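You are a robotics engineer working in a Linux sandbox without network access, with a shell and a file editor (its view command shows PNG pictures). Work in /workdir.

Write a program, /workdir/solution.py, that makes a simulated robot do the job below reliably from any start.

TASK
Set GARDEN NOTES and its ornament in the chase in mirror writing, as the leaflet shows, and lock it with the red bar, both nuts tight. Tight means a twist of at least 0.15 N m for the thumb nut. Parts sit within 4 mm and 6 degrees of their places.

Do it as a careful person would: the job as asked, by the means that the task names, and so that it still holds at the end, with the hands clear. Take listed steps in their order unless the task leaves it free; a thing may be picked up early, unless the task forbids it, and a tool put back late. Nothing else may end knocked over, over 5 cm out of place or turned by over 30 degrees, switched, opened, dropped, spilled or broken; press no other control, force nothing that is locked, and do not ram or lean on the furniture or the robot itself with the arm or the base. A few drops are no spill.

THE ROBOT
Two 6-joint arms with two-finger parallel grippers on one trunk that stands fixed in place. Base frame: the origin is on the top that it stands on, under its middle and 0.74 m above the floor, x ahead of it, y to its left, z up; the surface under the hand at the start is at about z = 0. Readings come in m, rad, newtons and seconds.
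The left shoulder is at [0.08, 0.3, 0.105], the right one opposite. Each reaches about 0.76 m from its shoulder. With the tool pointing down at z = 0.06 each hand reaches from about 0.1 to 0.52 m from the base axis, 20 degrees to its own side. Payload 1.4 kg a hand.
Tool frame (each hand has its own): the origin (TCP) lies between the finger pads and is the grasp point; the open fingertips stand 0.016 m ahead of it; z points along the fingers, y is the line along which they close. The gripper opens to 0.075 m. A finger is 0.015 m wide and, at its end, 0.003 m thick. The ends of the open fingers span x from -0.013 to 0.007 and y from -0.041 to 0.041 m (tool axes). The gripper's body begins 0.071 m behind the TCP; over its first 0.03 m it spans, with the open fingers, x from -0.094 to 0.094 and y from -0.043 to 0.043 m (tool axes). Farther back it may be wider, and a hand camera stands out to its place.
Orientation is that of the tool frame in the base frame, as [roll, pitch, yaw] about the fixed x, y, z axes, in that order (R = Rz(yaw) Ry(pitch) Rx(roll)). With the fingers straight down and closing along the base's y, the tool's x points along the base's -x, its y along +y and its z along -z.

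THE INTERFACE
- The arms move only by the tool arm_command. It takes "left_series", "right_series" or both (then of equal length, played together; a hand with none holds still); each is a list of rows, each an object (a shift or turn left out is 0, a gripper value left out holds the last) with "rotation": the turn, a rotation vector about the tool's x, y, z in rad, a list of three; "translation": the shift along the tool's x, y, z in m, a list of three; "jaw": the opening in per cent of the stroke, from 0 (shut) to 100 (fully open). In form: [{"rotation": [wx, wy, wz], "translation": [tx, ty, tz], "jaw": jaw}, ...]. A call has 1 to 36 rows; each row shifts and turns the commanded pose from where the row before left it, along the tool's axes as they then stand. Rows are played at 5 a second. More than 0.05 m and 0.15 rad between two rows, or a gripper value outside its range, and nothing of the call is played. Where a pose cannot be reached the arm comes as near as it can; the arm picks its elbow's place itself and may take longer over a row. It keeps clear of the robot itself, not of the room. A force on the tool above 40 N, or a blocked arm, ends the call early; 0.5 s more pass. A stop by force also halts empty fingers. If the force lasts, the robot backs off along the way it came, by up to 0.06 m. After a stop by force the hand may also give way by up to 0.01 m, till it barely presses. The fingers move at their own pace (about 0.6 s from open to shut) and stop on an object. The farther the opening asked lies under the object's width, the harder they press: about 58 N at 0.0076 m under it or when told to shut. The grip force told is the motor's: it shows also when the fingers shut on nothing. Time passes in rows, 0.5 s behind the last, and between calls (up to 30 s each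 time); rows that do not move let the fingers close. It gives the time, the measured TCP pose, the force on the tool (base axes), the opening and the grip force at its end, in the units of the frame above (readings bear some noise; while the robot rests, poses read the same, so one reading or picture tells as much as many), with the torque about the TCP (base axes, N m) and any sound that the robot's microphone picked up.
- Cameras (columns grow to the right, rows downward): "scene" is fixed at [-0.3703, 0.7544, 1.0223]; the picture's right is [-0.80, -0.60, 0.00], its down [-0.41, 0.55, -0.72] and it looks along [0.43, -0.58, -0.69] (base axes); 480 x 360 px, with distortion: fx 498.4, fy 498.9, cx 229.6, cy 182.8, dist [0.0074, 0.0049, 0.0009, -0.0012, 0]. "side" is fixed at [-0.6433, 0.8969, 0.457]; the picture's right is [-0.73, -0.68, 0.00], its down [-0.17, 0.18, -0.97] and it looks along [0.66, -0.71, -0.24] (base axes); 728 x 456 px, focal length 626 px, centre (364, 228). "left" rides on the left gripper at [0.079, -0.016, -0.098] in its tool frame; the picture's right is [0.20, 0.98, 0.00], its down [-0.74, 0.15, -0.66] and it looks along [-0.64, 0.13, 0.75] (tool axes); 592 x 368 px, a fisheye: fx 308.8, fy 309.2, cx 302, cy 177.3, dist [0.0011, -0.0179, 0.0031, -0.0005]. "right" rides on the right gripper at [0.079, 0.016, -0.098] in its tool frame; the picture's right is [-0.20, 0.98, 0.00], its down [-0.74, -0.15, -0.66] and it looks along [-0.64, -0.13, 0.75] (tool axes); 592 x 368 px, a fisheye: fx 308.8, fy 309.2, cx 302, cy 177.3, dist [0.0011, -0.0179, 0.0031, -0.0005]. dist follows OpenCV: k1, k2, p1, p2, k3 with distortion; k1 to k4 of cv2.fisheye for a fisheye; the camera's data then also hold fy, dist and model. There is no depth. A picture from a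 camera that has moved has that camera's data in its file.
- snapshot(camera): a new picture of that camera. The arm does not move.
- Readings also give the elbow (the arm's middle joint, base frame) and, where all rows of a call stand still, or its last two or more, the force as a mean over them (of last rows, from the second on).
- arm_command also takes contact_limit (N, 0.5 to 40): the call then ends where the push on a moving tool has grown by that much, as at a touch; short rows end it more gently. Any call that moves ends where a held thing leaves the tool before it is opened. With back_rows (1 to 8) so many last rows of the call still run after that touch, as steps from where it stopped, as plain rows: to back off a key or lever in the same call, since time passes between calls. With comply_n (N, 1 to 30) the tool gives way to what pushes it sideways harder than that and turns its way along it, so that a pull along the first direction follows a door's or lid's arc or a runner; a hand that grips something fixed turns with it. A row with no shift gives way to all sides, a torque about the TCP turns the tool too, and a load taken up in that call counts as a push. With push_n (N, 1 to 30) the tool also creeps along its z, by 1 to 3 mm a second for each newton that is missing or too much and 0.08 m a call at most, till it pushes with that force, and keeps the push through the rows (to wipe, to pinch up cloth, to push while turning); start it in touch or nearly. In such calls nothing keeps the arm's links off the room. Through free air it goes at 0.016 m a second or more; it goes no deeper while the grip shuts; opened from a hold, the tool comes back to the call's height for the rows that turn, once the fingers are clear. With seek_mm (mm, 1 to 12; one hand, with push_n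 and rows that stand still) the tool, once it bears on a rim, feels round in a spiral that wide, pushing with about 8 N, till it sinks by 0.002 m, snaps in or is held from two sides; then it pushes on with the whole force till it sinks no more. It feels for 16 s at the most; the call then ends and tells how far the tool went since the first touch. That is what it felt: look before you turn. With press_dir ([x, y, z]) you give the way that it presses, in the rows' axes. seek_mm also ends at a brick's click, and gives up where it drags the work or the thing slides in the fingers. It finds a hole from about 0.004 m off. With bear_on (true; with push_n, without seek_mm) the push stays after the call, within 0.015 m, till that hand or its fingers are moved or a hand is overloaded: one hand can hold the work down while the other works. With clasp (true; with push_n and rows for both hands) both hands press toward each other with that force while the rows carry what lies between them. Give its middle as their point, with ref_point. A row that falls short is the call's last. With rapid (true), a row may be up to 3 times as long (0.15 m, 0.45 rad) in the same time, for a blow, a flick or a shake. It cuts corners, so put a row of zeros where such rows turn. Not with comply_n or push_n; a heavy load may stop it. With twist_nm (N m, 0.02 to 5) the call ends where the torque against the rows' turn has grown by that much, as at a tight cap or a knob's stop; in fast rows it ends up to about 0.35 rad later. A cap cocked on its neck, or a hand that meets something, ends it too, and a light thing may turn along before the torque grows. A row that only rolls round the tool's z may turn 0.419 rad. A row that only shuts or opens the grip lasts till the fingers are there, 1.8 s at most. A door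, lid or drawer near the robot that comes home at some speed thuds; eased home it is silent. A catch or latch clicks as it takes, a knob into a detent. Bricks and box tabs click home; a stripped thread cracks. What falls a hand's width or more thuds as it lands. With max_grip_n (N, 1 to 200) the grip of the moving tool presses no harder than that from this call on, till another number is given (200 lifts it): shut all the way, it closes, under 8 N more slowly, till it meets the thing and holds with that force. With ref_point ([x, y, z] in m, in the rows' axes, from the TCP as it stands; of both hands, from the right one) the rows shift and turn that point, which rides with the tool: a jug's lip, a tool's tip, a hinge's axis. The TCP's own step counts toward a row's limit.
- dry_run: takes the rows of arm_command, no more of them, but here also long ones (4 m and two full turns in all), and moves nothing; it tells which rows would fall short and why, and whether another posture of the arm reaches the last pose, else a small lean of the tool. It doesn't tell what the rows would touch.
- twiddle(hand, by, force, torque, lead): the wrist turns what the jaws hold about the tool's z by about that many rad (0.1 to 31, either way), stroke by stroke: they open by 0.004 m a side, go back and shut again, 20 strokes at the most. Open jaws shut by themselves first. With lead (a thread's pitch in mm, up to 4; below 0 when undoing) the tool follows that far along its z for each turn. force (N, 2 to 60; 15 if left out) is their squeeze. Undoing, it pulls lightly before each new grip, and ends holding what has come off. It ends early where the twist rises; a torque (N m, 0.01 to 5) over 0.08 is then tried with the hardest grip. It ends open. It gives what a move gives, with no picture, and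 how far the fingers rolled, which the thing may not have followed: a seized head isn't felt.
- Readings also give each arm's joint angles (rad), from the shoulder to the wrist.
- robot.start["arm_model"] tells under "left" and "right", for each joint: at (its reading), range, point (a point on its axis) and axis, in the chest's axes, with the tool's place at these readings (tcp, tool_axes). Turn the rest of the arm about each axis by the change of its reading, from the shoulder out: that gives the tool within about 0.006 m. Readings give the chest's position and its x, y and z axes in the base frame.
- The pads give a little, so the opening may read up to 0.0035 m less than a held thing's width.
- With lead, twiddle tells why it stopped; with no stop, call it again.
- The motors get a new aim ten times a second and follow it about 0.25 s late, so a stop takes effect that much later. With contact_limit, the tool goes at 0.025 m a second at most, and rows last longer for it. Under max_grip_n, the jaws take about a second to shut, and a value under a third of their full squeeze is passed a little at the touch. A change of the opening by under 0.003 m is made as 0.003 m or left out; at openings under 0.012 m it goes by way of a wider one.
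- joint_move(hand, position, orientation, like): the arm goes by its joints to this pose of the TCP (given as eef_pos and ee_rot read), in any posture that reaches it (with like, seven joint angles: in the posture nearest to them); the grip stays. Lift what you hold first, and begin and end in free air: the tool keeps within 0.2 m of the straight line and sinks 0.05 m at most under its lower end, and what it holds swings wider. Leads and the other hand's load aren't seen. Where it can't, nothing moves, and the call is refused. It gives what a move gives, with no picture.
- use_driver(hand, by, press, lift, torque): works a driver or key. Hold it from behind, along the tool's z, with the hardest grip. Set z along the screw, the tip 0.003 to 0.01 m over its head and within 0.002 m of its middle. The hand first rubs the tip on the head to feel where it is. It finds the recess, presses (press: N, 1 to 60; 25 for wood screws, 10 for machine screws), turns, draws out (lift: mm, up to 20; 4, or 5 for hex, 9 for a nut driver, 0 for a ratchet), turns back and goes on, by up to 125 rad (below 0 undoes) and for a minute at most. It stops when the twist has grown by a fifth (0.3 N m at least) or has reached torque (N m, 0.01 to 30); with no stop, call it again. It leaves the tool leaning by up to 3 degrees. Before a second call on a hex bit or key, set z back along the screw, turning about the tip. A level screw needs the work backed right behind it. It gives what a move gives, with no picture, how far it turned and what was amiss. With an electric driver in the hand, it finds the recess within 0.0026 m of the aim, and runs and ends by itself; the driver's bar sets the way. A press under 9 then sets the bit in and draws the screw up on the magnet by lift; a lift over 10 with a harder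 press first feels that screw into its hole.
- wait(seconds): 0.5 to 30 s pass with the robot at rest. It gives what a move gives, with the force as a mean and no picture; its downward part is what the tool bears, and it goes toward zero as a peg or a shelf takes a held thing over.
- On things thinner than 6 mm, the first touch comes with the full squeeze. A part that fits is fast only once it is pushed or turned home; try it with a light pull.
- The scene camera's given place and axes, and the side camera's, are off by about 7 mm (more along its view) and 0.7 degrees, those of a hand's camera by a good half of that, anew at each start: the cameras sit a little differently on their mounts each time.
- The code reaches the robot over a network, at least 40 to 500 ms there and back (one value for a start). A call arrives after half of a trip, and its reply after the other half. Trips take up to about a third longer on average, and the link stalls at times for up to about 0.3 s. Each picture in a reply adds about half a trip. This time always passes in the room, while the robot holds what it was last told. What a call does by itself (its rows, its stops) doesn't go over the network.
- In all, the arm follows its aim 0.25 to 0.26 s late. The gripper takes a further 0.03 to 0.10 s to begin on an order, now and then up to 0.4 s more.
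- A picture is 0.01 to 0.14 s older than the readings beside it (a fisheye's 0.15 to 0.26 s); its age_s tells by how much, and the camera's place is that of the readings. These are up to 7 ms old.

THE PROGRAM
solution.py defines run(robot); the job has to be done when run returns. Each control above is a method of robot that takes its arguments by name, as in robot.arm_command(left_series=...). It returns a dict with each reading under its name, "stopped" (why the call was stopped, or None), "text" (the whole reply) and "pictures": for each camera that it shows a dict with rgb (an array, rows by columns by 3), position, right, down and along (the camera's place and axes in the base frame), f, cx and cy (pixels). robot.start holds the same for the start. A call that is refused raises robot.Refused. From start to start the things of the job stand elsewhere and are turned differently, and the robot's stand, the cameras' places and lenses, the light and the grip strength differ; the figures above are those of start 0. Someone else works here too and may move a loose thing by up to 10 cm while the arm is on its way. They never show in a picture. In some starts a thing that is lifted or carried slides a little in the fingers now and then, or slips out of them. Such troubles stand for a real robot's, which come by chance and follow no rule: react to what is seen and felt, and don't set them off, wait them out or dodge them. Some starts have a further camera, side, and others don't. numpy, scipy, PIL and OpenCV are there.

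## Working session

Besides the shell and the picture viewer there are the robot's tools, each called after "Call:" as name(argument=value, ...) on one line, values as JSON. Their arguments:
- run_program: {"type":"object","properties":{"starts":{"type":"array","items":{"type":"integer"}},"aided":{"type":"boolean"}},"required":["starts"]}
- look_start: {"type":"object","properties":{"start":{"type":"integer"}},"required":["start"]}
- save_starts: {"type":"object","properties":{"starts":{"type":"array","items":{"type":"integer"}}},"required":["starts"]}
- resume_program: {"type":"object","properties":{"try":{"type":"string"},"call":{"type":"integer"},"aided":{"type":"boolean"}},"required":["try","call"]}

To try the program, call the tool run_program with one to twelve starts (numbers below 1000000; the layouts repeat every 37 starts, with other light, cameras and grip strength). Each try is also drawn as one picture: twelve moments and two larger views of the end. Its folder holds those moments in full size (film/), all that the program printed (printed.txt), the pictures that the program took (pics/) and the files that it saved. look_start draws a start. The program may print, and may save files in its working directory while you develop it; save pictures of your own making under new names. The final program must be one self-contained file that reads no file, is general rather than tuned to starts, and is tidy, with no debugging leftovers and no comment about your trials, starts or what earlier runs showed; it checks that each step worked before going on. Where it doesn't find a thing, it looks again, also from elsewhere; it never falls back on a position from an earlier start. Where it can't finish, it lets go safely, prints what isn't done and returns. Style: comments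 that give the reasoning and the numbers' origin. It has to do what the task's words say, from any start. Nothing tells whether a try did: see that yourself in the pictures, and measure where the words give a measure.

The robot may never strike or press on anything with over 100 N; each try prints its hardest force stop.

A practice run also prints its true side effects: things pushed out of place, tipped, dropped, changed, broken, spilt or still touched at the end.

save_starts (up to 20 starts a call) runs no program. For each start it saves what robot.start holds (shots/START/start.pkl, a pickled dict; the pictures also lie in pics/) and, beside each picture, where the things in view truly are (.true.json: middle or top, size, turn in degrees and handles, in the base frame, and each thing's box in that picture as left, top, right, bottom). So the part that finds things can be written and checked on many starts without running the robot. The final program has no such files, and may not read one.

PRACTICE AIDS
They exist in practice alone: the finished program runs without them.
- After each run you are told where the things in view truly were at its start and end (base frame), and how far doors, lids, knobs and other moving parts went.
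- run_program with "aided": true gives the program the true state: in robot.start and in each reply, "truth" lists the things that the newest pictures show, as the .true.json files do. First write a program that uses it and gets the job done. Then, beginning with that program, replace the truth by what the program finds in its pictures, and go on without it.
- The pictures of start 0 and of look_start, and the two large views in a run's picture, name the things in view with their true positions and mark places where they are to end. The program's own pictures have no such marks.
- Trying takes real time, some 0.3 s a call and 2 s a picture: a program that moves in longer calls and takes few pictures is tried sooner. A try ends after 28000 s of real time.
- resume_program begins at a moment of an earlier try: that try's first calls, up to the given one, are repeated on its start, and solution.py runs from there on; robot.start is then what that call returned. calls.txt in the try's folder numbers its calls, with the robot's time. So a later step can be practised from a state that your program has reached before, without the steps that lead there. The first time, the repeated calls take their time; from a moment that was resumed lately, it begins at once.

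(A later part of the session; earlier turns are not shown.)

```bash
cd /workdir; cat src/g_find.py src/h_move.py src/i_look.py
```

```text
# ---------------------------------------------------------------- finding

def stencils(kind, cell, count, size):
    """Top views of a part at count turns, size mm wide, with cell mm to a pixel."""
    shade = {INK: 1, STICK: 1, RED: 1, PLATE: 0.6, WALL: -1, HOLE: kind == "nut"}
    cells, found = int(size / cell) // 2 * 2 + 1, []
    for angle in np.arange(count) * PERIOD[kind] / count:
        image = np.zeros((cells * 4, cells * 4), np.float32)
        for prism in SHAPES[kind]:
            loops = [loop @ turn(Z, angle)[:2, :2].T * 4 / cell + cells * 2 - 0.5 for loop in prism.loops]
            cv2.fillPoly(image, [np.int32(loop * 8) for loop in loops], float(shade.get(prism.material, 0)), shift=3)
        image = cv2.GaussianBlur(cv2.resize(image, (cells, cells), interpolation=cv2.INTER_AREA), (0, 0), 0.6)
        # Long parts are cut out with a margin of 12 mm, so that their neighbours don't count.
        x, y, wide, high = cv2.boundingRect(np.uint8(np.abs(image) > 0.3))
        x, y = (max(0, min(a, cells - a - b) - int(12 / cell)) for a, b in ((x, wide), (y, high)))
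        found.append((kind, angle, image[y:cells - y, x:cells - x]))
    return found


def inkiness(r, g, b):
    """Wood and table are yellow, ink is not, even where it shines. Only what lies near wood counts."""
    yellow, window = r - 0.7 * b, np.ones((13, 13), np.uint8)
    around = cv2.morphologyEx(yellow, cv2.MORPH_CLOSE, window)
    wood = cv2.blur((r - b) / (r + b + 6), (2, 2)) > 0.1
    return (around - yellow) / (np.abs(around) + 12) * cv2.dilate(np.uint8(wood), window, iterations=2)


def redness(r, g, b):
    return (r - g) / (r + g + 6)


def hollowness(r, g, b):
    """Brass loses its colour where it shines, so a nut is found by its dark hole."""
    around = cv2.morphologyEx(g, cv2.MORPH_CLOSE, np.ones((11, 11), np.uint8))
    return (around - g) / (around + 12)


def coolness(r, g, b):
    return np.clip((b - r) / (b + r + 6) / 0.12, 0, 1) * np.clip(2 * g / np.median(g) - 1.5, -0.6, 0.5)


# For each family: height and cell (mm) of the top view, the measure, its range on the part, the least correlation,
# the least share in view, and the stencils.
FAMILIES = [
    (22, 1.5, inkiness, (0.2, 1), 0.75, 0.97, [s for k in WIDTH for s in stencils(k, 1.5, round(PERIOD[k] / DEG / 10), 44)]),
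    (6, 2.5, redness, (0.06, 0.21), 0.65, 0.85, stencils("stick", 2.5, 45, 185)),
    (5, 2.5, redness, (0.23, 1), 0.65, 0.75, stencils("bar", 2.5, 45, 185)),
    (NUT_TOP, 1, hollowness, (0.25, 1), 0.75, 0.97, stencils("nut", 1, 1, 17)),
    (10, 4, coolness, (0.1, 1), 0.7, 0.6, stencils("chase", 4, 60, 280)),
]


def top_view(view, height, cell, reach=0.3):
    """The picture laid on a level plane round the camera: colours, where they count, and the first cell's place."""
    eye = view.camera[:3, 3]
    steps = np.arange(-reach, reach, cell)
    points = np.stack([*np.meshgrid(steps + eye[X], steps + eye[Y]), np.full((len(steps),) * 2, height)], -1)
    pixels, good = view.shows(points, view.camera)
    x, y, wide, high = cv2.boundingRect(np.uint8(good))
    window = slice(y, y + max(high, 1)), slice(x, x + max(wide, 1))
    return View.pick(view.rgb, pixels[window]), good[window], points[y, x]


def try_out(view, kind, pose):
    """Fit a lone part to the picture: the share of its outline that is found (the worst side counts
    half), and its pose."""
    thing, spread = Thing(kind, inverse(view.camera) @ pose), np.array([0.005, 0.005, 0.01, 0.04, 0.04, 0.15])
    total = np.zeros(6)
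    for reach in (8, 5, 3, 2, 2):
        edges = Edges(view, [thing], [thing.local], reach)
        slopes = edges.slopes @ thing.local[:3, :3]
        rows = np.c_[slopes, np.cross(apply(inverse(thing.local), edges.points), slopes)] * edges.weights[:, None]
        step = np.linalg.solve(rows.T @ rows + np.diag(spread ** -2),
                               rows.T @ (edges.offsets * edges.weights) - total / spread ** 2)
        thing.nudge(step)
        total += step
    support, sides = edges.support(0)
    return (support + min(sides.values())) / 2 if len(sides) == 4 else 0.0, view.camera @ thing.local


def sight(view, kinds):
    """The parts in the picture that are of these kinds or their families: (kind, pose, share of outline found)."""
    found = []
    for height, cell, measure, (least, most), alike, in_view, family in FAMILIES:
        if not any(kind in kinds for kind, _, _ in family):
            continue
        colours, good, origin = top_view(view, height * MM, cell * MM)
        if good.sum() < 100:
            continue
        colours[~good] = np.median(colours[good, 1])
        image = np.float32(measure(*cv2.split(colours)) * good)
        # A faint grain keeps the correlation from finding shapes in blank areas.
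        grainy = image + np.float32(np.indices(image.shape).sum(0) % 2 * least / 3)
        best = np.zeros(image.shape, np.float32)
        for _, _, stencil in family:
            padded = np.pad(grainy, [(n // 2, n // 2) for n in stencil.shape])
            best = np.maximum(best, cv2.matchTemplate(padded, stencil, cv2.TM_CCOEFF_NORMED))
        apart = np.ones((min(family[0][2].shape),) * 2, np.uint8)
        for peak in np.argwhere((best > alike) & (best == cv2.dilate(best, apart)))[:, ::-1]:
            guesses = []
            for kind, angle, stencil in family:
                patch = cv2.getRectSubPix(grainy, np.add(stencil.shape[::-1], 4), peak.astype(float))
                _, likeness, _, corner = cv2.minMaxLoc(cv2.matchTemplate(patch, stencil, cv2.TM_CCOEFF_NORMED))
                guesses.append((likeness, kind, angle, peak + corner - 2, stencil))
            guesses.sort(key=lambda guess: -guess[0])
            cells = np.argwhere(guesses[0][4] > 0.55)[:, ::-1] + peak - np.array(guesses[0][4].shape[::-1]) // 2
            values, shown = View.pick(image, cells), View.pick(np.uint8(good), cells) > 0
            if shown.mean() < in_view or not least < np.median(values[shown]) < most:
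                continue
            # D, G and O, or S and the leaf either way up, correlate much alike; their outlines tell them apart.
            tried = []
            for likeness, kind, angle, middle, _ in guesses:
                new = all(kind != k or abs(wrap(angle - yaw_of(p), PERIOD[k])) > 40 * DEG for k, p, _ in tried)
                if new and len(tried) < 4 and likeness > guesses[0][0] - 0.1:
                    share, pose = try_out(view, kind, shift(*(origin[:2] + middle * cell * MM)) @ turn(Z, angle))
                    tried.append((kind, pose, share))
            found += [entry for entry in sorted(tried, key=lambda entry: entry[2])[-1:] if entry[2] > 0.5]
    return found


# ---------------------------------------------------------------- moving

# How far each joint rests from its aim through friction, as its readings show.
DEAD_BAND = np.array([2.5, 6, 5, 9.5, 6.5, 10]) * 1e-3


def line(start, end, pace):
    """Poses from start to end in steps of at most pace, and of 3.5 rad for each metre of it."""
    step = step_of(inverse(start) @ end)
    count = int(max(length(step[:3]), length(step[3:]) / 3.5) / pace) + 1
    return [start @ pose_of(step * (i + 1) / count) for i in range(count)]


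def raised(pose, height):
    return shift(z=height) @ pose


class Arm(ArmModel):
    """Moves a hand to true poses."""

    def __init__(self, name, robot):
        super().__init__(name)
        self.robot, self.reply, self.held, self.grip = robot, robot.start, None, None
        self.read(robot.start)
        self.aim, self.trim = self.motor_pose(self.joints), np.zeros(6)
        self.other, self.idled, self.casts = None, True, []

    def motor_pose(self, joints):
        return self.foot @ chain(joints)[-1]

    def take_in(self, reply):
        """While one hand is commanded, the other's commanded pose sinks to its measured one."""
        self.reply, self.other.idled = reply, True
        self.read(reply)
        self.other.read(reply)

    def reset_aim(self):
        """Rows count from the commanded pose, which is not known after a stop or after idling; so set it anew."""
        self.aim, self.idled = self.motor_pose(self.joints), False
        try:
            self.take_in(self.robot.joint_move(
                hand=self.name, position=self.aim[:3, 3].tolist(), like=list(self.reply[self.name + "_joint angles"]),
                orientation=Rotation.from_matrix(self.aim[:3, :3]).as_euler("xyz").tolist()))
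        except self.robot.Refused as refusal:
            print("The aim could not be set anew:", refusal)

    def play(self, aims=(), jaw=None, rest=0, **options):
        """Send the motors through these poses, one to a row. True if they stopped early, as the options ask."""
        aims = list(aims)
        aims += [aims[-1] if aims else self.aim] * rest
        for first in range(0, len(aims), 36):
            rows = []
            for aim in aims[first:first + 36]:
                step = step_of(inverse(self.aim) @ aim)
                rows.append({"translation": step[:3].tolist(), "rotation": step[3:].tolist()})
                self.aim = aim
            if jaw is not None:
                rows[0]["jaw"] = float(np.clip(jaw / STROKE * 100, 0, 100))
            try:
                self.take_in(self.robot.arm_command(**{self.name + "_series": rows}, **options))
            except self.robot.Refused as refusal:
                self.idled = True
                raise Trouble(str(refusal)) from None
            stopped = self.reply["stopped"]
            if stopped or "push_n" in options:
                self.reset_aim()
            if self.held and not self.holds(self.grip):
                raise Trouble(f"the {self.held.kind} has slipped")
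            if stopped and not options:
                raise Trouble(stopped)
            if stopped:
                return True
        return False

    def holds(self, grip):
        """The pads give by up to 3.5 mm."""
        return -0.004 < self.width - grip.span < 0.002

    def aims_for(self, postures, pace):
        if self.idled:
            self.reset_aim()
        aims = [self.aim]
        for joints in postures:
            aims += line(aims[-1], self.motor_pose(joints + self.trim), pace)
        return aims[1:]

    def reach(self, tool):
        joints = self.joints_for(tool)
        if leeway(joints).min() < -0.01:
            raise Trouble(f"the {self.name} hand can't reach there")
        return joints

    def glide(self, *tools, pace=0.02, **options):
        """Go straight from one true pose to the next."""
        return self.play(self.aims_for(map(self.reach, tools), pace), **options)

    def shake(self, tool, strength=1.8):
        """Go there and shake the joints ever less, so that friction leaves them near their aims."""
        joints = self.reach(tool)
        shakes = [joints + DEAD_BAND * size * (-1) ** i for i, size in enumerate(np.linspace(strength, 0.8, 6))]
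        self.play(self.aims_for([joints, *shakes, joints], 0.02))

    def settle(self, tool, within=0.0015, tries=4):
        """In free air: the joints stick about 1 mm off at random, so shake again till the hand is near enough."""
        for _ in range(tries):
            self.shake(tool)
            error = length((self.pose - tool)[:3, 3] * [1, 1, 0.7])
            if error < 0.006:
                self.trim = 0.9 * self.trim + 0.3 * (self.reach(tool) - self.joints)
            else:
                self.reset_aim()
            if error < within:
                return
        if error > 0.005:
            raise Trouble(f"the {self.name} hand stays {error / MM:.0f} mm short")

    def lower(self, tool):
        """Go down gently, each joint aimed ahead by what friction holds it back.

        Friction alone can stop the move once; what stops it twice is in the way."""
        for limit in (7, 10):
            joints = self.reach(tool)
            ahead = np.clip((joints - self.joints) / 2, -DEAD_BAND, DEAD_BAND)
            stopped = self.play(self.aims_for([self.joints + ahead, joints + ahead], 0.005), contact_limit=limit)
            if not stopped or (self.pose - tool)[Z, 3] < 0.0025:
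                return
        raise Trouble(f"something is in the way, {(self.pose - tool)[Z, 3] / MM:.0f} mm too high")

    def rise(self, height):
        """Go straight up, as far as the joints allow."""
        joints = np.clip(self.joints_for(raised(self.pose, height)), LOWEST, HIGHEST)
        self.play(self.aims_for([joints], 0.012), rest=1)

    def arc(self, tool, dip, bow, begin, end):
        """Postures on a way round the arm's foot to this pose, with what the hand holds kept level.

        The way is drawn in by dip and bowed to the left by bow. The hand turns between the shares begin and end."""
        ends = []
        for pose in (self.pose, tool):
            x, y, z = pose[:3, 3] - self.foot[:3, 3]
            heading, yaw = np.arctan2(y, x), np.arctan2(-pose[0, 1], pose[1, 1])
            lean = step_of(turn(Z, -yaw) @ pose @ DOWN)[3:]
            ends.append(np.r_[np.hypot(x, y), heading, z, wrap(yaw - heading), lean])
        change = np.abs(ends[1] - ends[0])
        way = change[0] + 2 * abs(dip) + 0.3 * change[1] + 2 * bow
        count = int(max(way, change[2], (change[1] + length(change[3:]) / (end - begin)) / 3.5) / 0.035) + 3
        postures = []
        for share in np.linspace(0, 1, count + 1)[1:]:
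            radius, heading, z = (ends[0] + (ends[1] - ends[0]) * share)[:3]
            roll, *lean = (ends[0] + (ends[1] - ends[0]) * np.interp(share, (begin, end), (0, 1)))[3:]
            bulge = min(1, 3.5 * share, 3.5 - 3.5 * share)
            radius -= min(dip * bulge, max(0, radius - 0.2))
            heading += bow * bulge / radius
            pose = self.foot @ turn(Z, heading) @ shift(radius, 0, z) @ turn(Z, roll) @ pose_of([0, 0, 0, *lean]) @ DOWN
            postures.append(np.clip(self.joints_for(pose), LOWEST + 0.02, HIGHEST - 0.02))
        return postures


# ---------------------------------------------------------------- looking

# The table within the arms' reach, as a map with a cell for each centimetre.
CELL, CORNER = 0.01, np.array([-0.1, -0.9])
GRID = np.stack([*np.meshgrid(CORNER[X] + CELL * np.arange(90), CORNER[Y] + CELL * np.arange(180)), np.zeros((180, 90))], -1)

# The table before the arms, and the strip in which the wall on the right is sought, with a cell for each 3 mm across.
AHEAD = GRID[50:130, 15:60]
STRIP = np.stack(np.broadcast_arrays(np.arange(0.05, 0.5, 0.01)[:, None], np.arange(-0.37, -0.95, -0.003), 0), -1)


def disc(radius):
    return cv2.getStructuringElement(cv2.MORPH_ELLIPSE, (2 * round(radius / CELL) + 1,) * 2)


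def well_within(shown, cell=CELL):
    """Where the middle of a small part, and of a long one, may lie for a picture to show enough of it."""
    return np.array([cv2.erode(np.uint8(shown), disc(radius * CELL / cell)) for radius in (0.02, 0.06)]) > 0


def on_map(image, points, outside=0):
    return View.pick(image, (points[..., :2] - CORNER) / CELL, outside)


def footprint(kind, margin=0.0):
    x, y = SHAPES[kind][0].high[:2] + margin
    return np.c_[rectangle(-x, x, -y, y), np.zeros(4)]


def crown(kind):
    return np.array([0, 0, SHAPES[kind][-1].high[Z]])


class Scene(World):
    """The tracked world, and how pictures add parts to it and take them out."""

    def __init__(self, robot):
        super().__init__([Arm(name, robot) for name in ("right", "left")])
        self.arms[0].other, self.arms[1].other = self.arms[::-1]
        self.robot, self.views, self.fixed, self.wall_rays, self.astray = robot, {}, [], [], set()
        # Where parts have lain, where the table is seen to be bare (above 0) or not, and what is worth a look
        # for a small part and for a long one.
        self.used, self.bare = np.zeros(GRID.shape[:2], np.uint8), np.zeros(GRID.shape[:2], np.float32)
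        self.interest = np.zeros((2, *GRID.shape[:2]))

    def of_kind(self, kind):
        return [thing for thing in self.things if thing.kind == kind]

    def loose(self):
        return [t for t in self.things if t.kind != "chase" and t not in self.fixed and t.parent not in self.arms]

    def mind(self, place, radius, weight):
        self.interest = np.maximum(self.interest, weight * (length(GRID[..., :2] - place[:2]) < radius))

    def lose(self, thing, astray=False):
        """It is not where it was; it can have been moved by 10 cm. Astray, it may lie on top of others."""
        if astray:
            self.astray.add(thing.kind)
        self.mind(thing.pose[:3, 3], 0.13, 3)
        self.remove(thing)

    def snapshot(self, arm):
        return View(self.robot.snapshot(camera=arm.name)["pictures"][arm.name])

    def look(self, arm, search=(), reaches=(6, 4, 2)):
        """Take a picture and track; search it for these kinds, and for any that are not where they were."""
        view = self.views[arm] = self.snapshot(arm)
        self.age_slack(arm)
        view.hide_robot(arm, self.arms)
        view.camera = arm.pose @ arm.mount
        if view.camera[Z, 3] > 0.22 or not arm.casts:
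            arm.casts += view.cast_over(AHEAD)
        view.rgb /= np.median(arm.casts or [np.ones(3)], 0).astype(np.float32)
        self.seek_wall(arm, view)
        view.paint_over(self.wall() + 0.015)
        self.absorb(arm, view, sight(view, search), reaches)
        gone = [t for t in self.loose() if t.shown > 0.6 * t.outline and t.support < 0.33
                and view.shows(t.pose[None, None, :3, 3], view.camera)[1].all()]
        for thing in gone:
            self.lose(thing)
        if gone:
            self.absorb(arm, view, sight(view, {thing.kind for thing in gone}), reaches)
        self.chart(arm, view)
        return view

    def seek_wall(self, arm, view):
        """The wall is bluer than the table by about 0.15. Keep the rays to its foot, where the hue steps up for good."""
        pixels, good = view.shows(STRIP, view.camera)
        r, _, b = cv2.split(View.pick(cv2.blur(view.rgb, (3, 3)), pixels))
        hues = np.where(good, (b - r) / (b + r + 6), np.nan)
        means = np.lib.stride_tricks.sliding_window_view(hues, 5, 1).mean(2)
        before, behind, far = means[:, :-12], means[:, 5:-7], means[:, 12:]
        steps = np.where((np.abs(before) < 0.08) & (np.minimum(behind, far) - before > 0.07), behind - before, 0)
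        rows = np.flatnonzero(steps.max(1) > 0)
        if len(rows) >= 8:
            columns = steps.argmax(1)[rows] + 4
            rays = view.rays((pixels[rows, columns] + pixels[rows, columns + 1]) / 2)
            self.wall_rays = self.wall_rays[-11:] + [(arm, arm.joints, rays)]

    def rightmost(self):
        """The least y of the parts, and of the room that the right arm has at its start."""
        return min([apply(thing.pose, footprint(thing.kind))[:, Y].min() for thing in self.things if thing.sure] + [-0.41])

    def wall_feet(self):
        """The y of points on the wall's foot. Its rays are laid on the table anew, as the arms' errors get better known."""
        feet, limit = [], self.rightmost() + 0.015
        for arm, joints, rays in self.wall_rays:
            camera = arm.tool_at(joints) @ arm.mount
            rays = rays @ camera[:3, :3].T
            feet += [y for y in camera[Y, 3] - camera[Z, 3] * rays[:, Y] / rays[:, Z] if y < limit]
        return feet if len(feet) >= 15 else []

    def wall(self):
        """The wall's y. Till it is seen, it may stand right behind the parts or the bare table."""
        return np.median(self.wall_feet() or min([self.rightmost() - 0.01, *GRID[(self.bare > 0).sum(1) > 12, 0, Y] + 0.04]))

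    def chart(self, arm, view):
        """Enter in the maps what the picture shows."""
        pixels, good = view.shows(GRID, view.camera)
        self.interest[well_within(good)] *= 0.3
        covered = np.zeros(good.shape, np.uint8)
        covered[good] = cast(self.things, self.poses_in(arm), view.rays(pixels[good]))[2] >= 0
        good &= cv2.dilate(covered, disc(CELL)) == 0
        r, g, b = cv2.split(View.pick(cv2.blur(view.rgb, (3, 3)), pixels))
        plain = (np.abs(r - b) < 0.11 * (r + b)) & (np.abs(r - g) < 0.05 * (r + g))
        self.bare = np.clip(self.bare + np.float32(good * (2 * plain - 1)), -2, 2)
        for thing in self.things:
            if thing.sure and thing.parent is None:
                corners = (apply(thing.pose, footprint(thing.kind))[:, :2] - CORNER) / CELL
                cv2.fillConvexPoly(self.used, np.int32(np.rint(corners)), 1)

    def pair_up(self, arm, view, sighted):
        """Which known thing is each sighted part? All pairs must agree on how far the arm errs."""
        poses, sensitivity, pairs = self.poses_in(arm), arm.sensitivity(), []
        for number, (kind, pose, _) in enumerate(sighted):
            pixel = view.project(apply(inverse(view.camera) @ pose, crown(kind)))
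            for thing in self.of_kind(kind):
                index = self.things.index(thing)
                points = np.tile(apply(poses[index], crown(kind)), (2, 1))
                rows = self.rows(arm, sensitivity, poses, points, view.slopes(points, np.eye(2)), np.full(2, index))
                near = length(pixel - view.project(points[0])) < 12 + 3 * np.sqrt(np.trace(rows @ self.covariance @ rows.T))
                if near and abs(wrap(yaw_of(thing.pose) - yaw_of(pose), min(PERIOD[kind], np.pi))) < 15 * DEG:
                    pairs.append((number, thing, pixel, (on_plane(view, pixel, thing) - thing.pose[:3, 3])[:2]))
        groups = [([pair for pair in pairs if length(pair[3] - off) < 0.022], length(off)) for *_, off in pairs]
        return max(groups, key=lambda group: len(group[0]) - group[1], default=[[]])[0]

    def absorb(self, arm, view, sighted, reaches):
        """Update from a picture, and take in the sighted parts that are new."""
        pairs, first = self.pair_up(arm, view, sighted), view.camera
        self.update(arm, view, reaches, [(thing, crown(thing.kind), pixel) for _, thing, pixel, _ in pairs])
        new = []
        for kind, pose, share in sorted(sighted, key=lambda entry: entry[0] != "chase"):
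            pose = view.camera @ inverse(first) @ pose
            pixel = view.project(apply(inverse(view.camera) @ pose, crown(kind)))
            thing = Thing(kind, turn(Z, yaw_of(pose)))
            thing.local[:2, 3] = on_plane(view, pixel, thing)[:2]
            if share > 0.58 and self.admit(thing, pixel, share, view, pose):
                new.append((thing, crown(kind), pixel))
        if new:
            self.update(arm, view, reaches, new)
        for thing, _, _ in new:
            if not thing.confirmed:
                self.remove(thing)

    def admit(self, thing, pixel, share, view, fitted):
        """Add a sighted part, unless a known one at its place fits the picture as well."""
        if thing.kind == "chase" and self.of_kind("chase"):
            return False
        rivals = [t for t in self.things if "chase" not in (t.kind, thing.kind)
                  and length((on_plane(view, pixel, t) - t.pose[:3, 3])[:2]) < 0.016]
        for rival in rivals:
            if rival not in self.loose() or rival.confirmed and try_out(view, rival.kind, rival.pose)[0] > share - 0.05:
                return False
        for rival in rivals:
            self.remove(rival)
        for chase in self.of_kind("chase"):
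            # What lies within the chase's outline lies on its floor.
            raised_thing = Thing(thing.kind, shift(z=FLOOR * MM))
            local = inverse(chase.pose) @ shift(*on_plane(view, pixel, raised_thing)[:2]) @ turn(Z, yaw_of(thing.pose))
            if np.all(np.abs(local[:2, 3]) < np.array([SIDE, CHASE_Y]) * MM):
                thing.parent, thing.local = chase, shift(*local[:2, 3], FLOOR * MM) @ turn(Z, yaw_of(local))
        for content in self.things if thing.kind == "chase" else ():
            if content.parent and content.parent not in self.arms:
                content.parent = thing
        self.add(thing, lying(0.03, 0.1))
        if thing.kind in self.astray:
            # A nut's outline hardly tells its tilt.
            tilt = 0 if thing.kind == "nut" else 0.06
            thing.local = thing.local @ inverse(thing.pose) @ (fitted if tilt else level(fitted, fitted[Z, 3]))
            self.loosen(thing, [0, 0, 0.01, tilt, tilt, 0])
        return True


def on_plane(view, pixel, thing):
    """Where a pixel's ray meets the level of the thing's top."""
    eye, ray = view.camera[:3, 3], view.camera[:3, :3] @ view.rays(pixel)
    return eye + ray * (apply(thing.pose, crown(thing.kind))[Z] - eye[Z]) / ray[Z]
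```

```bash
cd /workdir; cat src/j_plan.py src/k_hand.py
```

```text
# ---------------------------------------------------------------- planning

# Parts are carried with their feet this high, which clears the type in the chase (31 mm).
CARRY = 0.045
# The jaws open by this much more than a part's width.
OPENING = 0.012
# In the points that risks are counted in below: what setting a part down and taking it anew costs, and what is too much.
REGRASP = 3
TOO_RISKY = 35
# How high the fingertips stay over a part's foot (mm): over the sticks for a block, on the knurled head for a nut.
TIP_HEIGHT = dict.fromkeys(WIDTH, 14) | dict(stick=5, bar=3, nut=6)
# The ways to try round an arm's foot, each with its points: drawn in or out, bowed off the wall, turning early or late.
WAYS = sorted((6 * abs(dip) + 6 * bow + 1 - end + begin, dip, bow, begin, end) for dip in (0, 0.05, 0.1, 0.16, -0.06)
              for bow in (0, 0.07) for begin, end in ((0, 1), (0, 0.65), (0.35, 1), (0.25, 0.75)))
# The camera post at the base's origin, as balls.
POST = np.array([(0, 0, z, 0.05 if z < 0.1 else 0.03) for z in np.arange(0, 0.5, 0.03)])

Grip = namedtuple("Grip", "pose span quarter tilt slide")
Move = namedtuple("Move", "cost arm thing symmetry grip spot")


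def grip_on(kind, quarter, tilt, slide):
    """The tool's pose on a part: turned by so many quarters, tilted about the closing line, slid off the middle."""
    # Tilted, a corner of the fingertip (7 mm from its middle) comes lowest.
    height = (TIP_HEIGHT[kind] + 7 * abs(np.sin(tilt))) * MM
    pose = turn(Z, quarter * np.pi / 2) @ shift(slide, 0, height) @ turn(Y, tilt) @ DOWN @ shift(z=-TIP)
    return Grip(pose, 2 * SHAPES[kind][0].high[X if quarter % 2 else Y], quarter, tilt, slide)


@functools.cache
def grips_on(kind):
    quarters = range(4) if kind in WIDTH else [0] if kind == "nut" else [0, 2]
    return [grip_on(kind, quarter, tilt * DEG, slide) for quarter in quarters for tilt in (*range(-32, 33, 8), 36, 40)
            for slide in ((0, -0.05, 0.05) if kind in LONG else [0])]


def awkwardness(grip):
    return (grip.tilt / (20 * DEG)) ** 2 + 0.5 * (grip.quarter % 2) + 2 * bool(grip.slide)


def symmetries(kind):
    return [turn(Z, angle) for angle in np.arange(0, 6.2, max(PERIOD[kind], 30 * DEG))]


@functools.cache
def finger_points(opening):
    """Points on the outer faces of the fingers' lower 38 mm."""
    sections = finger_corners(opening)[:, 1:5, 2:]
    edges = np.concatenate([np.linspace(sections[:, i], sections[:, i + 1], 4)[:-1] for i in range(3)])
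    return np.linspace(edges[:, :, 0], edges[:, :, 1], 6).reshape(-1, 3)


@functools.cache
def body_points(opening, sign):
    """Points on the rest of the hand (mm), as the side camera shows it: the fingers' roots, the rail and the camera."""
    half = opening / MM / 2
    slabs = [((-58, 7), 0, half + 21, [-44]), ((-88, -40, 7), 0, half + 26, [-62]),
             ((-94, -59, -24, 12), 0, 43, [-71, -101]), ((68, 105), 16 * sign, 14, [-92, -124])]
    return np.array([(x, middle + y, z) for xs, middle, wide, zs in slabs
                     for x in xs for y in np.linspace(-wide, wide, 5) for z in zs]) * MM


def outline_points(kind):
    corners = footprint(kind)
    return np.linspace(corners, np.roll(corners, 1, 0), 4 if length(corners[0]) < 0.04 else 12).reshape(-1, 3)


def gap(balls, others):
    return (length(balls[:, None, :3] - others[:, :3]) - balls[:, None, 3] - others[:, 3]).min()


def posture(heading, shoulder, side, lean):
    """The hand high over the table, turned to a side (1, -1 or 0). Its camera looks outward, or with a lean down."""
    return np.array([heading, shoulder, 1.63 - shoulder, 1.5, -side * lean, side * 90 * DEG])


PARKED = np.array([0, -0.6, 2.05, 1.5, 0, 0])


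class Room:
    """What a hand has to keep clear of, as the scene now stands, and the ways to move a part through it."""

    def __init__(self, scene, moving=None):
        self.scene, self.wall = scene, scene.wall()
        boxes = [(thing.pose, prism.low, prism.high) for thing in scene.things for prism in SHAPES[thing.kind]
                 if thing is not moving and thing.parent not in scene.arms and prism.material != HOLE]
        boxes += [(raised(arm.foot, -0.105), [-0.04, -0.1, 0], [0.04, 0.1, 0.008]) for arm in scene.arms]
        self.backs = np.array([inverse(pose) for pose, _, _ in boxes])
        self.low, self.high = (np.array([box[i] for box in boxes])[:, None] for i in (1, 2))
        # The leaflet and other things stand round the parts. No picture tells how tall they are, so the
        # hand keeps over the area that the parts were spread on, or near the robot, as far as it can.
        self.area = cv2.morphologyEx(np.pad(scene.used, 30), cv2.MORPH_CLOSE, disc(0.14))[30:-30, 30:-30]
        home = (GRID[..., X] < 0.2) & (np.abs(GRID[..., Y]) < 0.4)
        self.outside = cv2.distanceTransform(np.uint8((self.area == 0) & ~home), cv2.DIST_L2, 5) * CELL
        self.parked = {arm: np.vstack([POST] + [a.balls(PARKED) for a in scene.arms if a is not arm]) for arm in scene.arms}

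    def clearance(self, points):
        local = points @ self.backs[:, :3, :3].transpose(0, 2, 1) + self.backs[:, None, :3, 3]
        return np.maximum(self.low - local, local - self.high).max(2).min()

    def straying(self, points):
        """How far points go beyond the parts' area. The higher they are, the farther they may, as the leaflet leans
        back; high up, the room over the arms' start is free as well."""
        aloft = (points[:, Z] > 0.15) & (points[:, X] < 0.45) & (np.abs(points[:, Y]) < 0.42)
        beyond = on_map(self.outside, points, 1).ravel() - 0.3 * np.clip(points[:, Z] - 0.04, 0, 0.12)
        return (beyond * ~aloft).max()

    def risk(self, arm, joints, opening, points, margin=0.014):
        """Points for a posture: for the hand's body or the given points nearing parts or straying, for anything
        coming within margin of the wall, and for nearing the robot."""
        points, balls = np.vstack([body_points(round(opening, 3), arm.sign), points]), arm.balls(joints)
        points = apply(arm.tool_at(joints), points)
        to_wall = min(points[:, Y].min(), (balls[6:20, Y] - balls[6:20, 3]).min()) - self.wall
        to_self = gap(np.c_[points, 0 * points[:, X]], balls[:12])
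        lacks = np.array([(0.005 - self.clearance(points)) / 0.002, (self.straying(points) - 0.02) / 0.025,
                          3.5 * (1 - to_wall / margin), (0.01 - to_self) / 0.005,
                          (0.02 - gap(balls[6:], self.parked[arm])) / 0.015])
        return np.sum(np.maximum(0, lacks) ** 2)

    def cost(self, arm, tool, opening, fingers=True, rise=CARRY):
        """Points for working at a pose and rising from it."""
        joints = arm.joints_for(tool)
        if leeway(joints).min() < 0.04:
            return np.inf
        # Up there the pose need not be exact.
        spare = np.minimum(leeway(joints), leeway(arm.joints_for(raised(tool, rise))) + 0.05)
        if spare.min() < 0.04:
            return np.inf
        strain = (max(0, 0.2 - spare.min()) / 0.12) ** 2 + (max(0, 0.6 - spare[2]) / 0.25) ** 2
        return strain + self.risk(arm, joints, opening, finger_points(round(opening, 3))[:None if fingers else 0])

    def way(self, arm, tool):
        """The postures of the safest arc to a pose. On the move the hand strays from its way, so it keeps a wider margin."""
        points = finger_points(round(arm.width, 3))[:24]
        if arm.held:
            points = np.vstack([points, apply(arm.held.local, outline_points(arm.held.kind))])
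        least, best = np.inf, None
        for cost, *shape in WAYS:
            if cost < least:
                postures = arm.arc(tool, *shape)
                for joints in postures[:-1]:
                    cost += 0.3 * self.risk(arm, joints, arm.width, points, 0.03) if cost < least else 0
                if cost < least:
                    least, best = cost, postures
        return best

    def taking(self, arm, kind, pose, grip):
        """The least cost of this grip on a part, and the part's turn that goes with it: one of its symmetries, and
        at a pinch a lean to the side, into which the jaws will rock it."""
        best, tips = (np.inf, None), shift(z=TIP_HEIGHT[kind] * MM)
        for lean, same in itertools.product((0, -13 * DEG, 13 * DEG), symmetries(kind)):
            if best[0] > 5 * bool(lean):
                same = same @ raised(tips, abs(lean) * grip.span / 4) @ turn(grip.quarter % 2, lean) @ inverse(tips)
                cost = 5 * bool(lean) + self.cost(arm, pose @ same @ grip.pose, grip.span + OPENING)
                best = min(best, (cost, same), key=lambda entry: entry[0])
        return best[0] + awkwardness(grip), best[1]

    def spots(self, kind, start, end):
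        """Free places on the table for a part, each with the detour by it, the shortest first."""
        free = (self.area > 0) & (cv2.erode(self.scene.bare, disc(0.02)) >= 0) & (length(GRID[..., :2]) > 0.11)
        places = GRID[::2, ::2][free[::2, ::2]]
        detours = length(places - start[:3, 3]) + length(places - end[:3, 3])
        outline, free = outline_points(kind), np.float32(free)
        for index in np.argsort(detours):
            for angle in np.arange(0, 6.2 if kind != "nut" else 0.1, 30 * DEG):
                spot = shift(*places[index]) @ turn(Z, angle)
                points = apply(spot, outline) + [0, 0, 0.004]
                if self.clearance(points) > 0.018 and on_map(free, points).min() > 0.5 and np.abs(spot - start).max() > 0.02:
                    yield spot, 3 * detours[index]

    def setting_down(self, arm, spot, grip):
        return self.cost(arm, spot @ grip.pose, grip.span + OPENING)

    def next_move(self, thing, finals, goal, banned):
        """The best move of a part: to its goal, or first to a spot where it lies better or the other hand gets it.

        finals: (cost, arm, grip) for each way of setting it in at the goal."""
        takes = {}
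        for arm, grip in itertools.product(self.scene.arms, grips_on(thing.kind)):
            cost, same = self.taking(arm, thing.kind, thing.pose, grip)
            key = arm, *grip[2:]
            if cost < np.inf:
                takes[key] = Move(cost + sum(dread(key, failed) for failed in banned), arm, thing, same, grip, None)
        moves = [move._replace(cost=move.cost + cost) for cost, arm, grip in finals
                 for move in [takes.get((arm, *grip[2:]))] if move]
        best = min(moves, key=lambda move: move.cost, default=Move(np.inf, *[None] * 5))
        firsts = few_best(takes.values(), lambda move: (move.cost, move.arm, move.grip))
        lasts = few_best(finals, lambda final: (final[0] + awkwardness(final[2]), *final[1:]))
        if not firsts or not lasts:
            return best
        least = REGRASP + firsts[0].cost + min(cost for cost, _, _ in lasts) - 3 * length((thing.pose - goal)[:3, 3])
        for spot, detour in self.spots(thing.kind, thing.pose, goal):
            if least + detour + 0.5 > best.cost:
                break
            first = min((move._replace(cost=move.cost + self.setting_down(move.arm, spot, move.grip), spot=spot)
                         for move in firsts), key=lambda move: move.cost)
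            total = first.cost + REGRASP + detour - 3 * length((thing.pose - goal)[:3, 3])
            if total < best.cost:
                total += min(cost + self.taking(arm, thing.kind, spot, grip)[0] for cost, arm, grip in lasts)
            if total < best.cost:
                best = first._replace(cost=total)
        return best


def dread(way, failed):
    """Points for a way of taking (arm, quarter, tilt, slide) that is like one which has failed."""
    return 0.7 * (way[0] is failed[0]) + 1.2 * (way[:2] == failed[:2]) + 1.5 * (way == failed)


def few_best(entries, describe):
    """The cheapest entry for each arm and way round, upright or tilted, if it is within 3 points of the best."""
    chosen, entries = {}, sorted(entries, key=lambda entry: describe(entry)[0])
    for entry in entries:
        cost, arm, grip = describe(entry)
        if cost < describe(entries[0])[0] + 3:
            chosen.setdefault((arm, grip.quarter, np.sign(grip.tilt)), entry)
    return list(chosen.values())[:6]


# ---------------------------------------------------------------- handling

class Handler:
    """Finds parts, takes them up and puts them down, with one hand at a time."""

    def __init__(self, robot):
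        self.scene = Scene(robot)
        self.banned, self.lenses = [], {}

    @property
    def chase(self):
        for chase in self.scene.of_kind("chase"):
            return chase
        raise Trouble("the chase is not to be found")

    def park(self, arm):
        if np.abs(arm.joints - PARKED).max() > 0.1:
            arm.play(arm.aims_for(Room(self.scene).way(arm, arm.tool_at(PARKED)), 0.04))

    def travel(self, arm, tool, jaw=None):
        """Two still rows end the way, because a picture is up to 0.26 s older than the readings."""
        for other in self.scene.arms:
            if other is not arm:
                self.park(other)
        arm.play(arm.aims_for(Room(self.scene).way(arm, tool), 0.04), jaw=jaw, rest=2)

    def prepare(self):
        """Find each camera's place on its hand from two pictures, and shut the jaws, which then hide less."""
        for arm in self.scene.arms:
            # The fingers may start just over something, or on either side of it.
            arm.rise(0.2 - arm.pose[Z, 3])
            self.park(arm)
            arm.play(jaw=STROKE, rest=2)
            lens = self.lenses[arm] = self.scene.snapshot(arm)
            fit_mount(arm, [View(self.scene.robot.start["pictures"][arm.name]), lens])
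            arm.play(jaw=0, rest=1)
            lens.hide_robot(arm)
            self.scene.mind(arm.foot[:3, 3], 0.58, np.clip(4 * GRID[..., X], 0, 0.4) + 0.1 * (GRID[..., X] > 0))

    def missing(self, kinds):
        for thing in self.scene.things:
            if thing.sure and thing.kind in kinds and thing not in self.scene.fixed:
                kinds = kinds[:kinds.index(thing.kind)] + kinds[kinds.index(thing.kind) + 1:]
        return kinds

    def glance(self, interest, postures):
        """Look from the safe posture that shows most of what is of interest, and strike it off the list."""
        scene, room = self.scene, Room(self.scene)

        def worth(entry):
            arm, joints = entry
            # The wall's place is still rough in the first pictures.
            risk = room.risk(arm, joints, 0, [(0, 0, TIP)], 0.05)
            shown = well_within(self.lenses[arm].shows(GRID[::2, ::2], arm.tool_at(joints) @ arm.mount)[1], 2 * CELL)
            effort = 4 + np.abs(joints - arm.joints).max()
            return (risk < 3) * np.exp(-risk) * (1e-6 + interest[shown].sum()) / effort

        arm, joints = postures.pop(np.argmax([worth(entry) for entry in postures]))
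        try:
            self.travel(arm, arm.tool_at(joints), jaw=0)
        except Trouble as trouble:
            if any(arm.held for arm in scene.arms):
                raise
            return print("On the way to a look:", trouble)
        view = scene.look(arm, SHAPES, reaches=(10, 6, 4, 2))
        # What the arms have hidden is less worth another look, too.
        scene.interest[well_within(self.lenses[arm].shows(GRID, view.camera)[1])] *= 0.3

    def lookouts(self):
        leans = [(side, lean * DEG) for side in (-1, 1) for lean in (0, 25)] + [(0, 0)]
        return [(arm, posture(arm.sign * heading * DEG, shoulder, *lean)) for arm in self.scene.arms
                for heading in range(-75, 76, 15) for shoulder in (-0.33, 0.05, 0.24) for lean in leans]

    def survey(self, kinds, looks=25):
        """Look round till a part is known for each of these kinds."""
        scene, grid, postures = self.scene, GRID[::2, ::2], self.lookouts()
        for _ in range(looks):
            missing = set(self.missing(kinds))
            if not missing:
                break
            # The parts lie together, so what is missing is likely near what is found, where there is room for it.
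            apart = np.min([length(grid - thing.pose[:3, 3]) for thing in scene.things] or [1], 0)
            interest = scene.interest[:, ::2, ::2] * (0.1 + np.exp(-(apart / 0.2) ** 2)) * (grid[..., Y] > scene.wall() - 0.1)
            interest[0] *= bool(missing - LONG)
            interest[1] *= apart > min([SHAPES[kind][0].high[Y] + 0.02 for kind in missing & LONG], default=9)
            for thing in scene.things:
                if not thing.sure:
                    interest[0] += 3 * (length(grid - thing.pose[:3, 3]) < 0.03)
            self.glance(interest, postures)

    def sound_wall(self):
        """Look along the right edge of what is known, till the wall is seen or too far off to matter."""
        grid, postures = GRID[::2, ::2], self.lookouts()
        for _ in range(5):
            if not self.scene.wall_feet() and self.scene.wall() > self.scene.rightmost() - 0.15:
                beyond = (np.abs(grid[..., Y] - self.scene.wall() + 0.08) < 0.06) & (np.abs(grid[..., X] - 0.28) < 0.2)
                self.glance(np.array([beyond, 0 * beyond], float), postures)

    def review(self, thing):
        """Where the last picture leaves a part in doubt, look from elsewhere. True if it is confirmed."""
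        near, postures = length(GRID[::2, ::2] - thing.pose[:3, 3]) < 0.04, self.lookouts()
        for _ in range(3):
            if thing in self.scene.things and not thing.confirmed:
                self.scene.loosen(thing, sliding(0.003, 0.03))
                self.glance(np.array([near, near], float), postures)
        if thing in self.scene.things and not thing.confirmed:
            self.scene.lose(thing, astray=True)
        return thing in self.scene.things

    def find(self, kind):
        self.survey([kind])
        if self.missing([kind]):
            raise Trouble(f"no {kind} is to be found")
        return [thing for thing in self.scene.loose() if thing.kind == kind and thing.sure]

    def confirm(self, arm, thing):
        """Look at a part that the hand is about to take."""
        view = self.scene.look(arm)
        if thing in self.scene.things and not thing.confirmed:
            self.scene.lose(thing)
            self.scene.absorb(arm, view, sight(view, [thing.kind]), (6, 4, 2))
        if thing not in self.scene.things:
            self.banned.clear()
            raise Trouble(f"the {thing.kind} is not where it was")
        if thing.kind == "S":
            # Its bows differ by only 1.2 mm, which shows from nearby alone.
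            upright, flipped = (try_out(view, "S", thing.pose @ turn(Z, angle))[0] for angle in (0, np.pi))
            if flipped > upright + 0.03:
                thing.local = thing.local @ turn(Z, np.pi)
                self.scene.put(thing, thing.parent, thing.local, lying(0.002, 0.05))
                self.banned.clear()
                raise Trouble("the S lies the other way round")

    def take(self, move):
        arm, thing, grip = move.arm, move.thing, move.grip

        def grasp():
            return thing.pose @ move.symmetry @ grip.pose

        # The grip counts as failed till the part is safely put somewhere.
        self.banned.append((arm, *grip[2:]))
        # The last look is from 35 mm over the table, where the fingertips still clear every part.
        over = 0.035 - TIP_HEIGHT[thing.kind] * MM + (thing.parent is not None) * FLOOR * MM
        self.travel(arm, raised(grasp(), CARRY - 0.005), jaw=grip.span + OPENING)
        for _ in range(4):
            arm.shake(raised(grasp(), over))
            self.confirm(arm, thing)
            if length((arm.pose - raised(grasp(), over))[:3, 3]) < 0.004:
                break
        if length((arm.pose - grasp())[:2, 3]) > 0.002:
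            arm.settle(raised(grasp(), over), 0.002)
        arm.lower(grasp())
        arm.settle(grasp(), 0.0013)
        arm.play(jaw=0, rest=2)
        if not arm.holds(grip):
            arm.play(jaw=grip.span + OPENING, rest=2)
            self.scene.loosen(thing, lying(0.005, 0.2))
            raise Trouble(f"the jaws missed the {thing.kind}")
        # The jaws centre and square the part; along their faces it stays as it lay.
        off = step_of(grip.pose @ inverse(arm.pose) @ thing.pose @ move.symmetry)
        local = inverse(grip.pose) @ pose_of(off)
        local = pose_of(step_of(local @ grip.pose) * [1, 0, 1, 0, 1, 0]) @ inverse(grip.pose)
        self.scene.put(thing, arm, local, [0.0007] * 3 + [0.012] * 3)
        arm.held, arm.grip = thing, grip
        arm.rise(CARRY)

    def follow(self, arm):
        """Look at the held part and at where it goes. It may have slid in the fingers since the last look."""
        scene, thing = self.scene, arm.held
        before = thing.support
        scene.look(arm)
        if thing.support < max(0.55, before - 0.12):
            along, about = np.abs(thing.local[Y, :3]) < 0.7, np.abs(thing.local[Y, :3]) > 0.7
            scene.loosen(thing, np.r_[0.005 * along, 0.15 * about])
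            scene.update(arm, scene.views[arm], (24, 16, 10, 6, 4, 2))

    def carry(self, arm, goal):
        """A long part that has tipped in the fingers must be seen before it comes lower."""
        self.travel(arm, goal @ inverse(arm.held.local))
        if arm.held.kind in ("stick", "bar"):
            self.follow(arm)

    def release(self, arm, parent, opening=OPENING):
        """Let go, rise and look. The part drops to the table or to the chase's floor."""
        thing, arm.held = arm.held, None
        arm.play(jaw=arm.grip.span + opening, rest=2)
        local = level(inverse(parent.pose) @ thing.pose, FLOOR * MM) if parent else level(thing.pose, 0)
        self.scene.put(thing, parent, local, lying(0.002, 0.03))
        arm.rise(CARRY - 0.01)
        self.scene.look(arm)

    def put_down(self, arm, spot):
        self.carry(arm, raised(spot, CARRY))
        arm.lower(raised(spot, -0.001) @ inverse(arm.held.local))
        self.release(arm, None)

    def free_hand(self, arm):
        """After a trouble: be clear of the parts, with nothing in the hand."""
        thing = arm.held
        if thing and not arm.holds(arm.grip):
            arm.held = None
            self.scene.lose(thing, astray=True)
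            self.banned.clear()
        low = arm.pose[Z, 3] < CARRY + 0.025
        if (thing or low) and not arm.held and arm.reply[arm.name + "_grasp_force"] > 3:
            arm.play(jaw=arm.width + 0.008, rest=2)
        if low:
            arm.rise(CARRY + 0.03 - arm.pose[Z, 3])
        if arm.held:
            room = Room(self.scene)
            spots = itertools.islice(room.spots(thing.kind, thing.pose, thing.pose), 300)
            costs = [(room.setting_down(arm, spot, arm.grip) + detour, spot) for spot, detour in spots]
            if not costs:
                raise Trouble(f"there is no room to put the {thing.kind} down")
            self.put_down(arm, min(costs, key=lambda entry: entry[0])[1])
```

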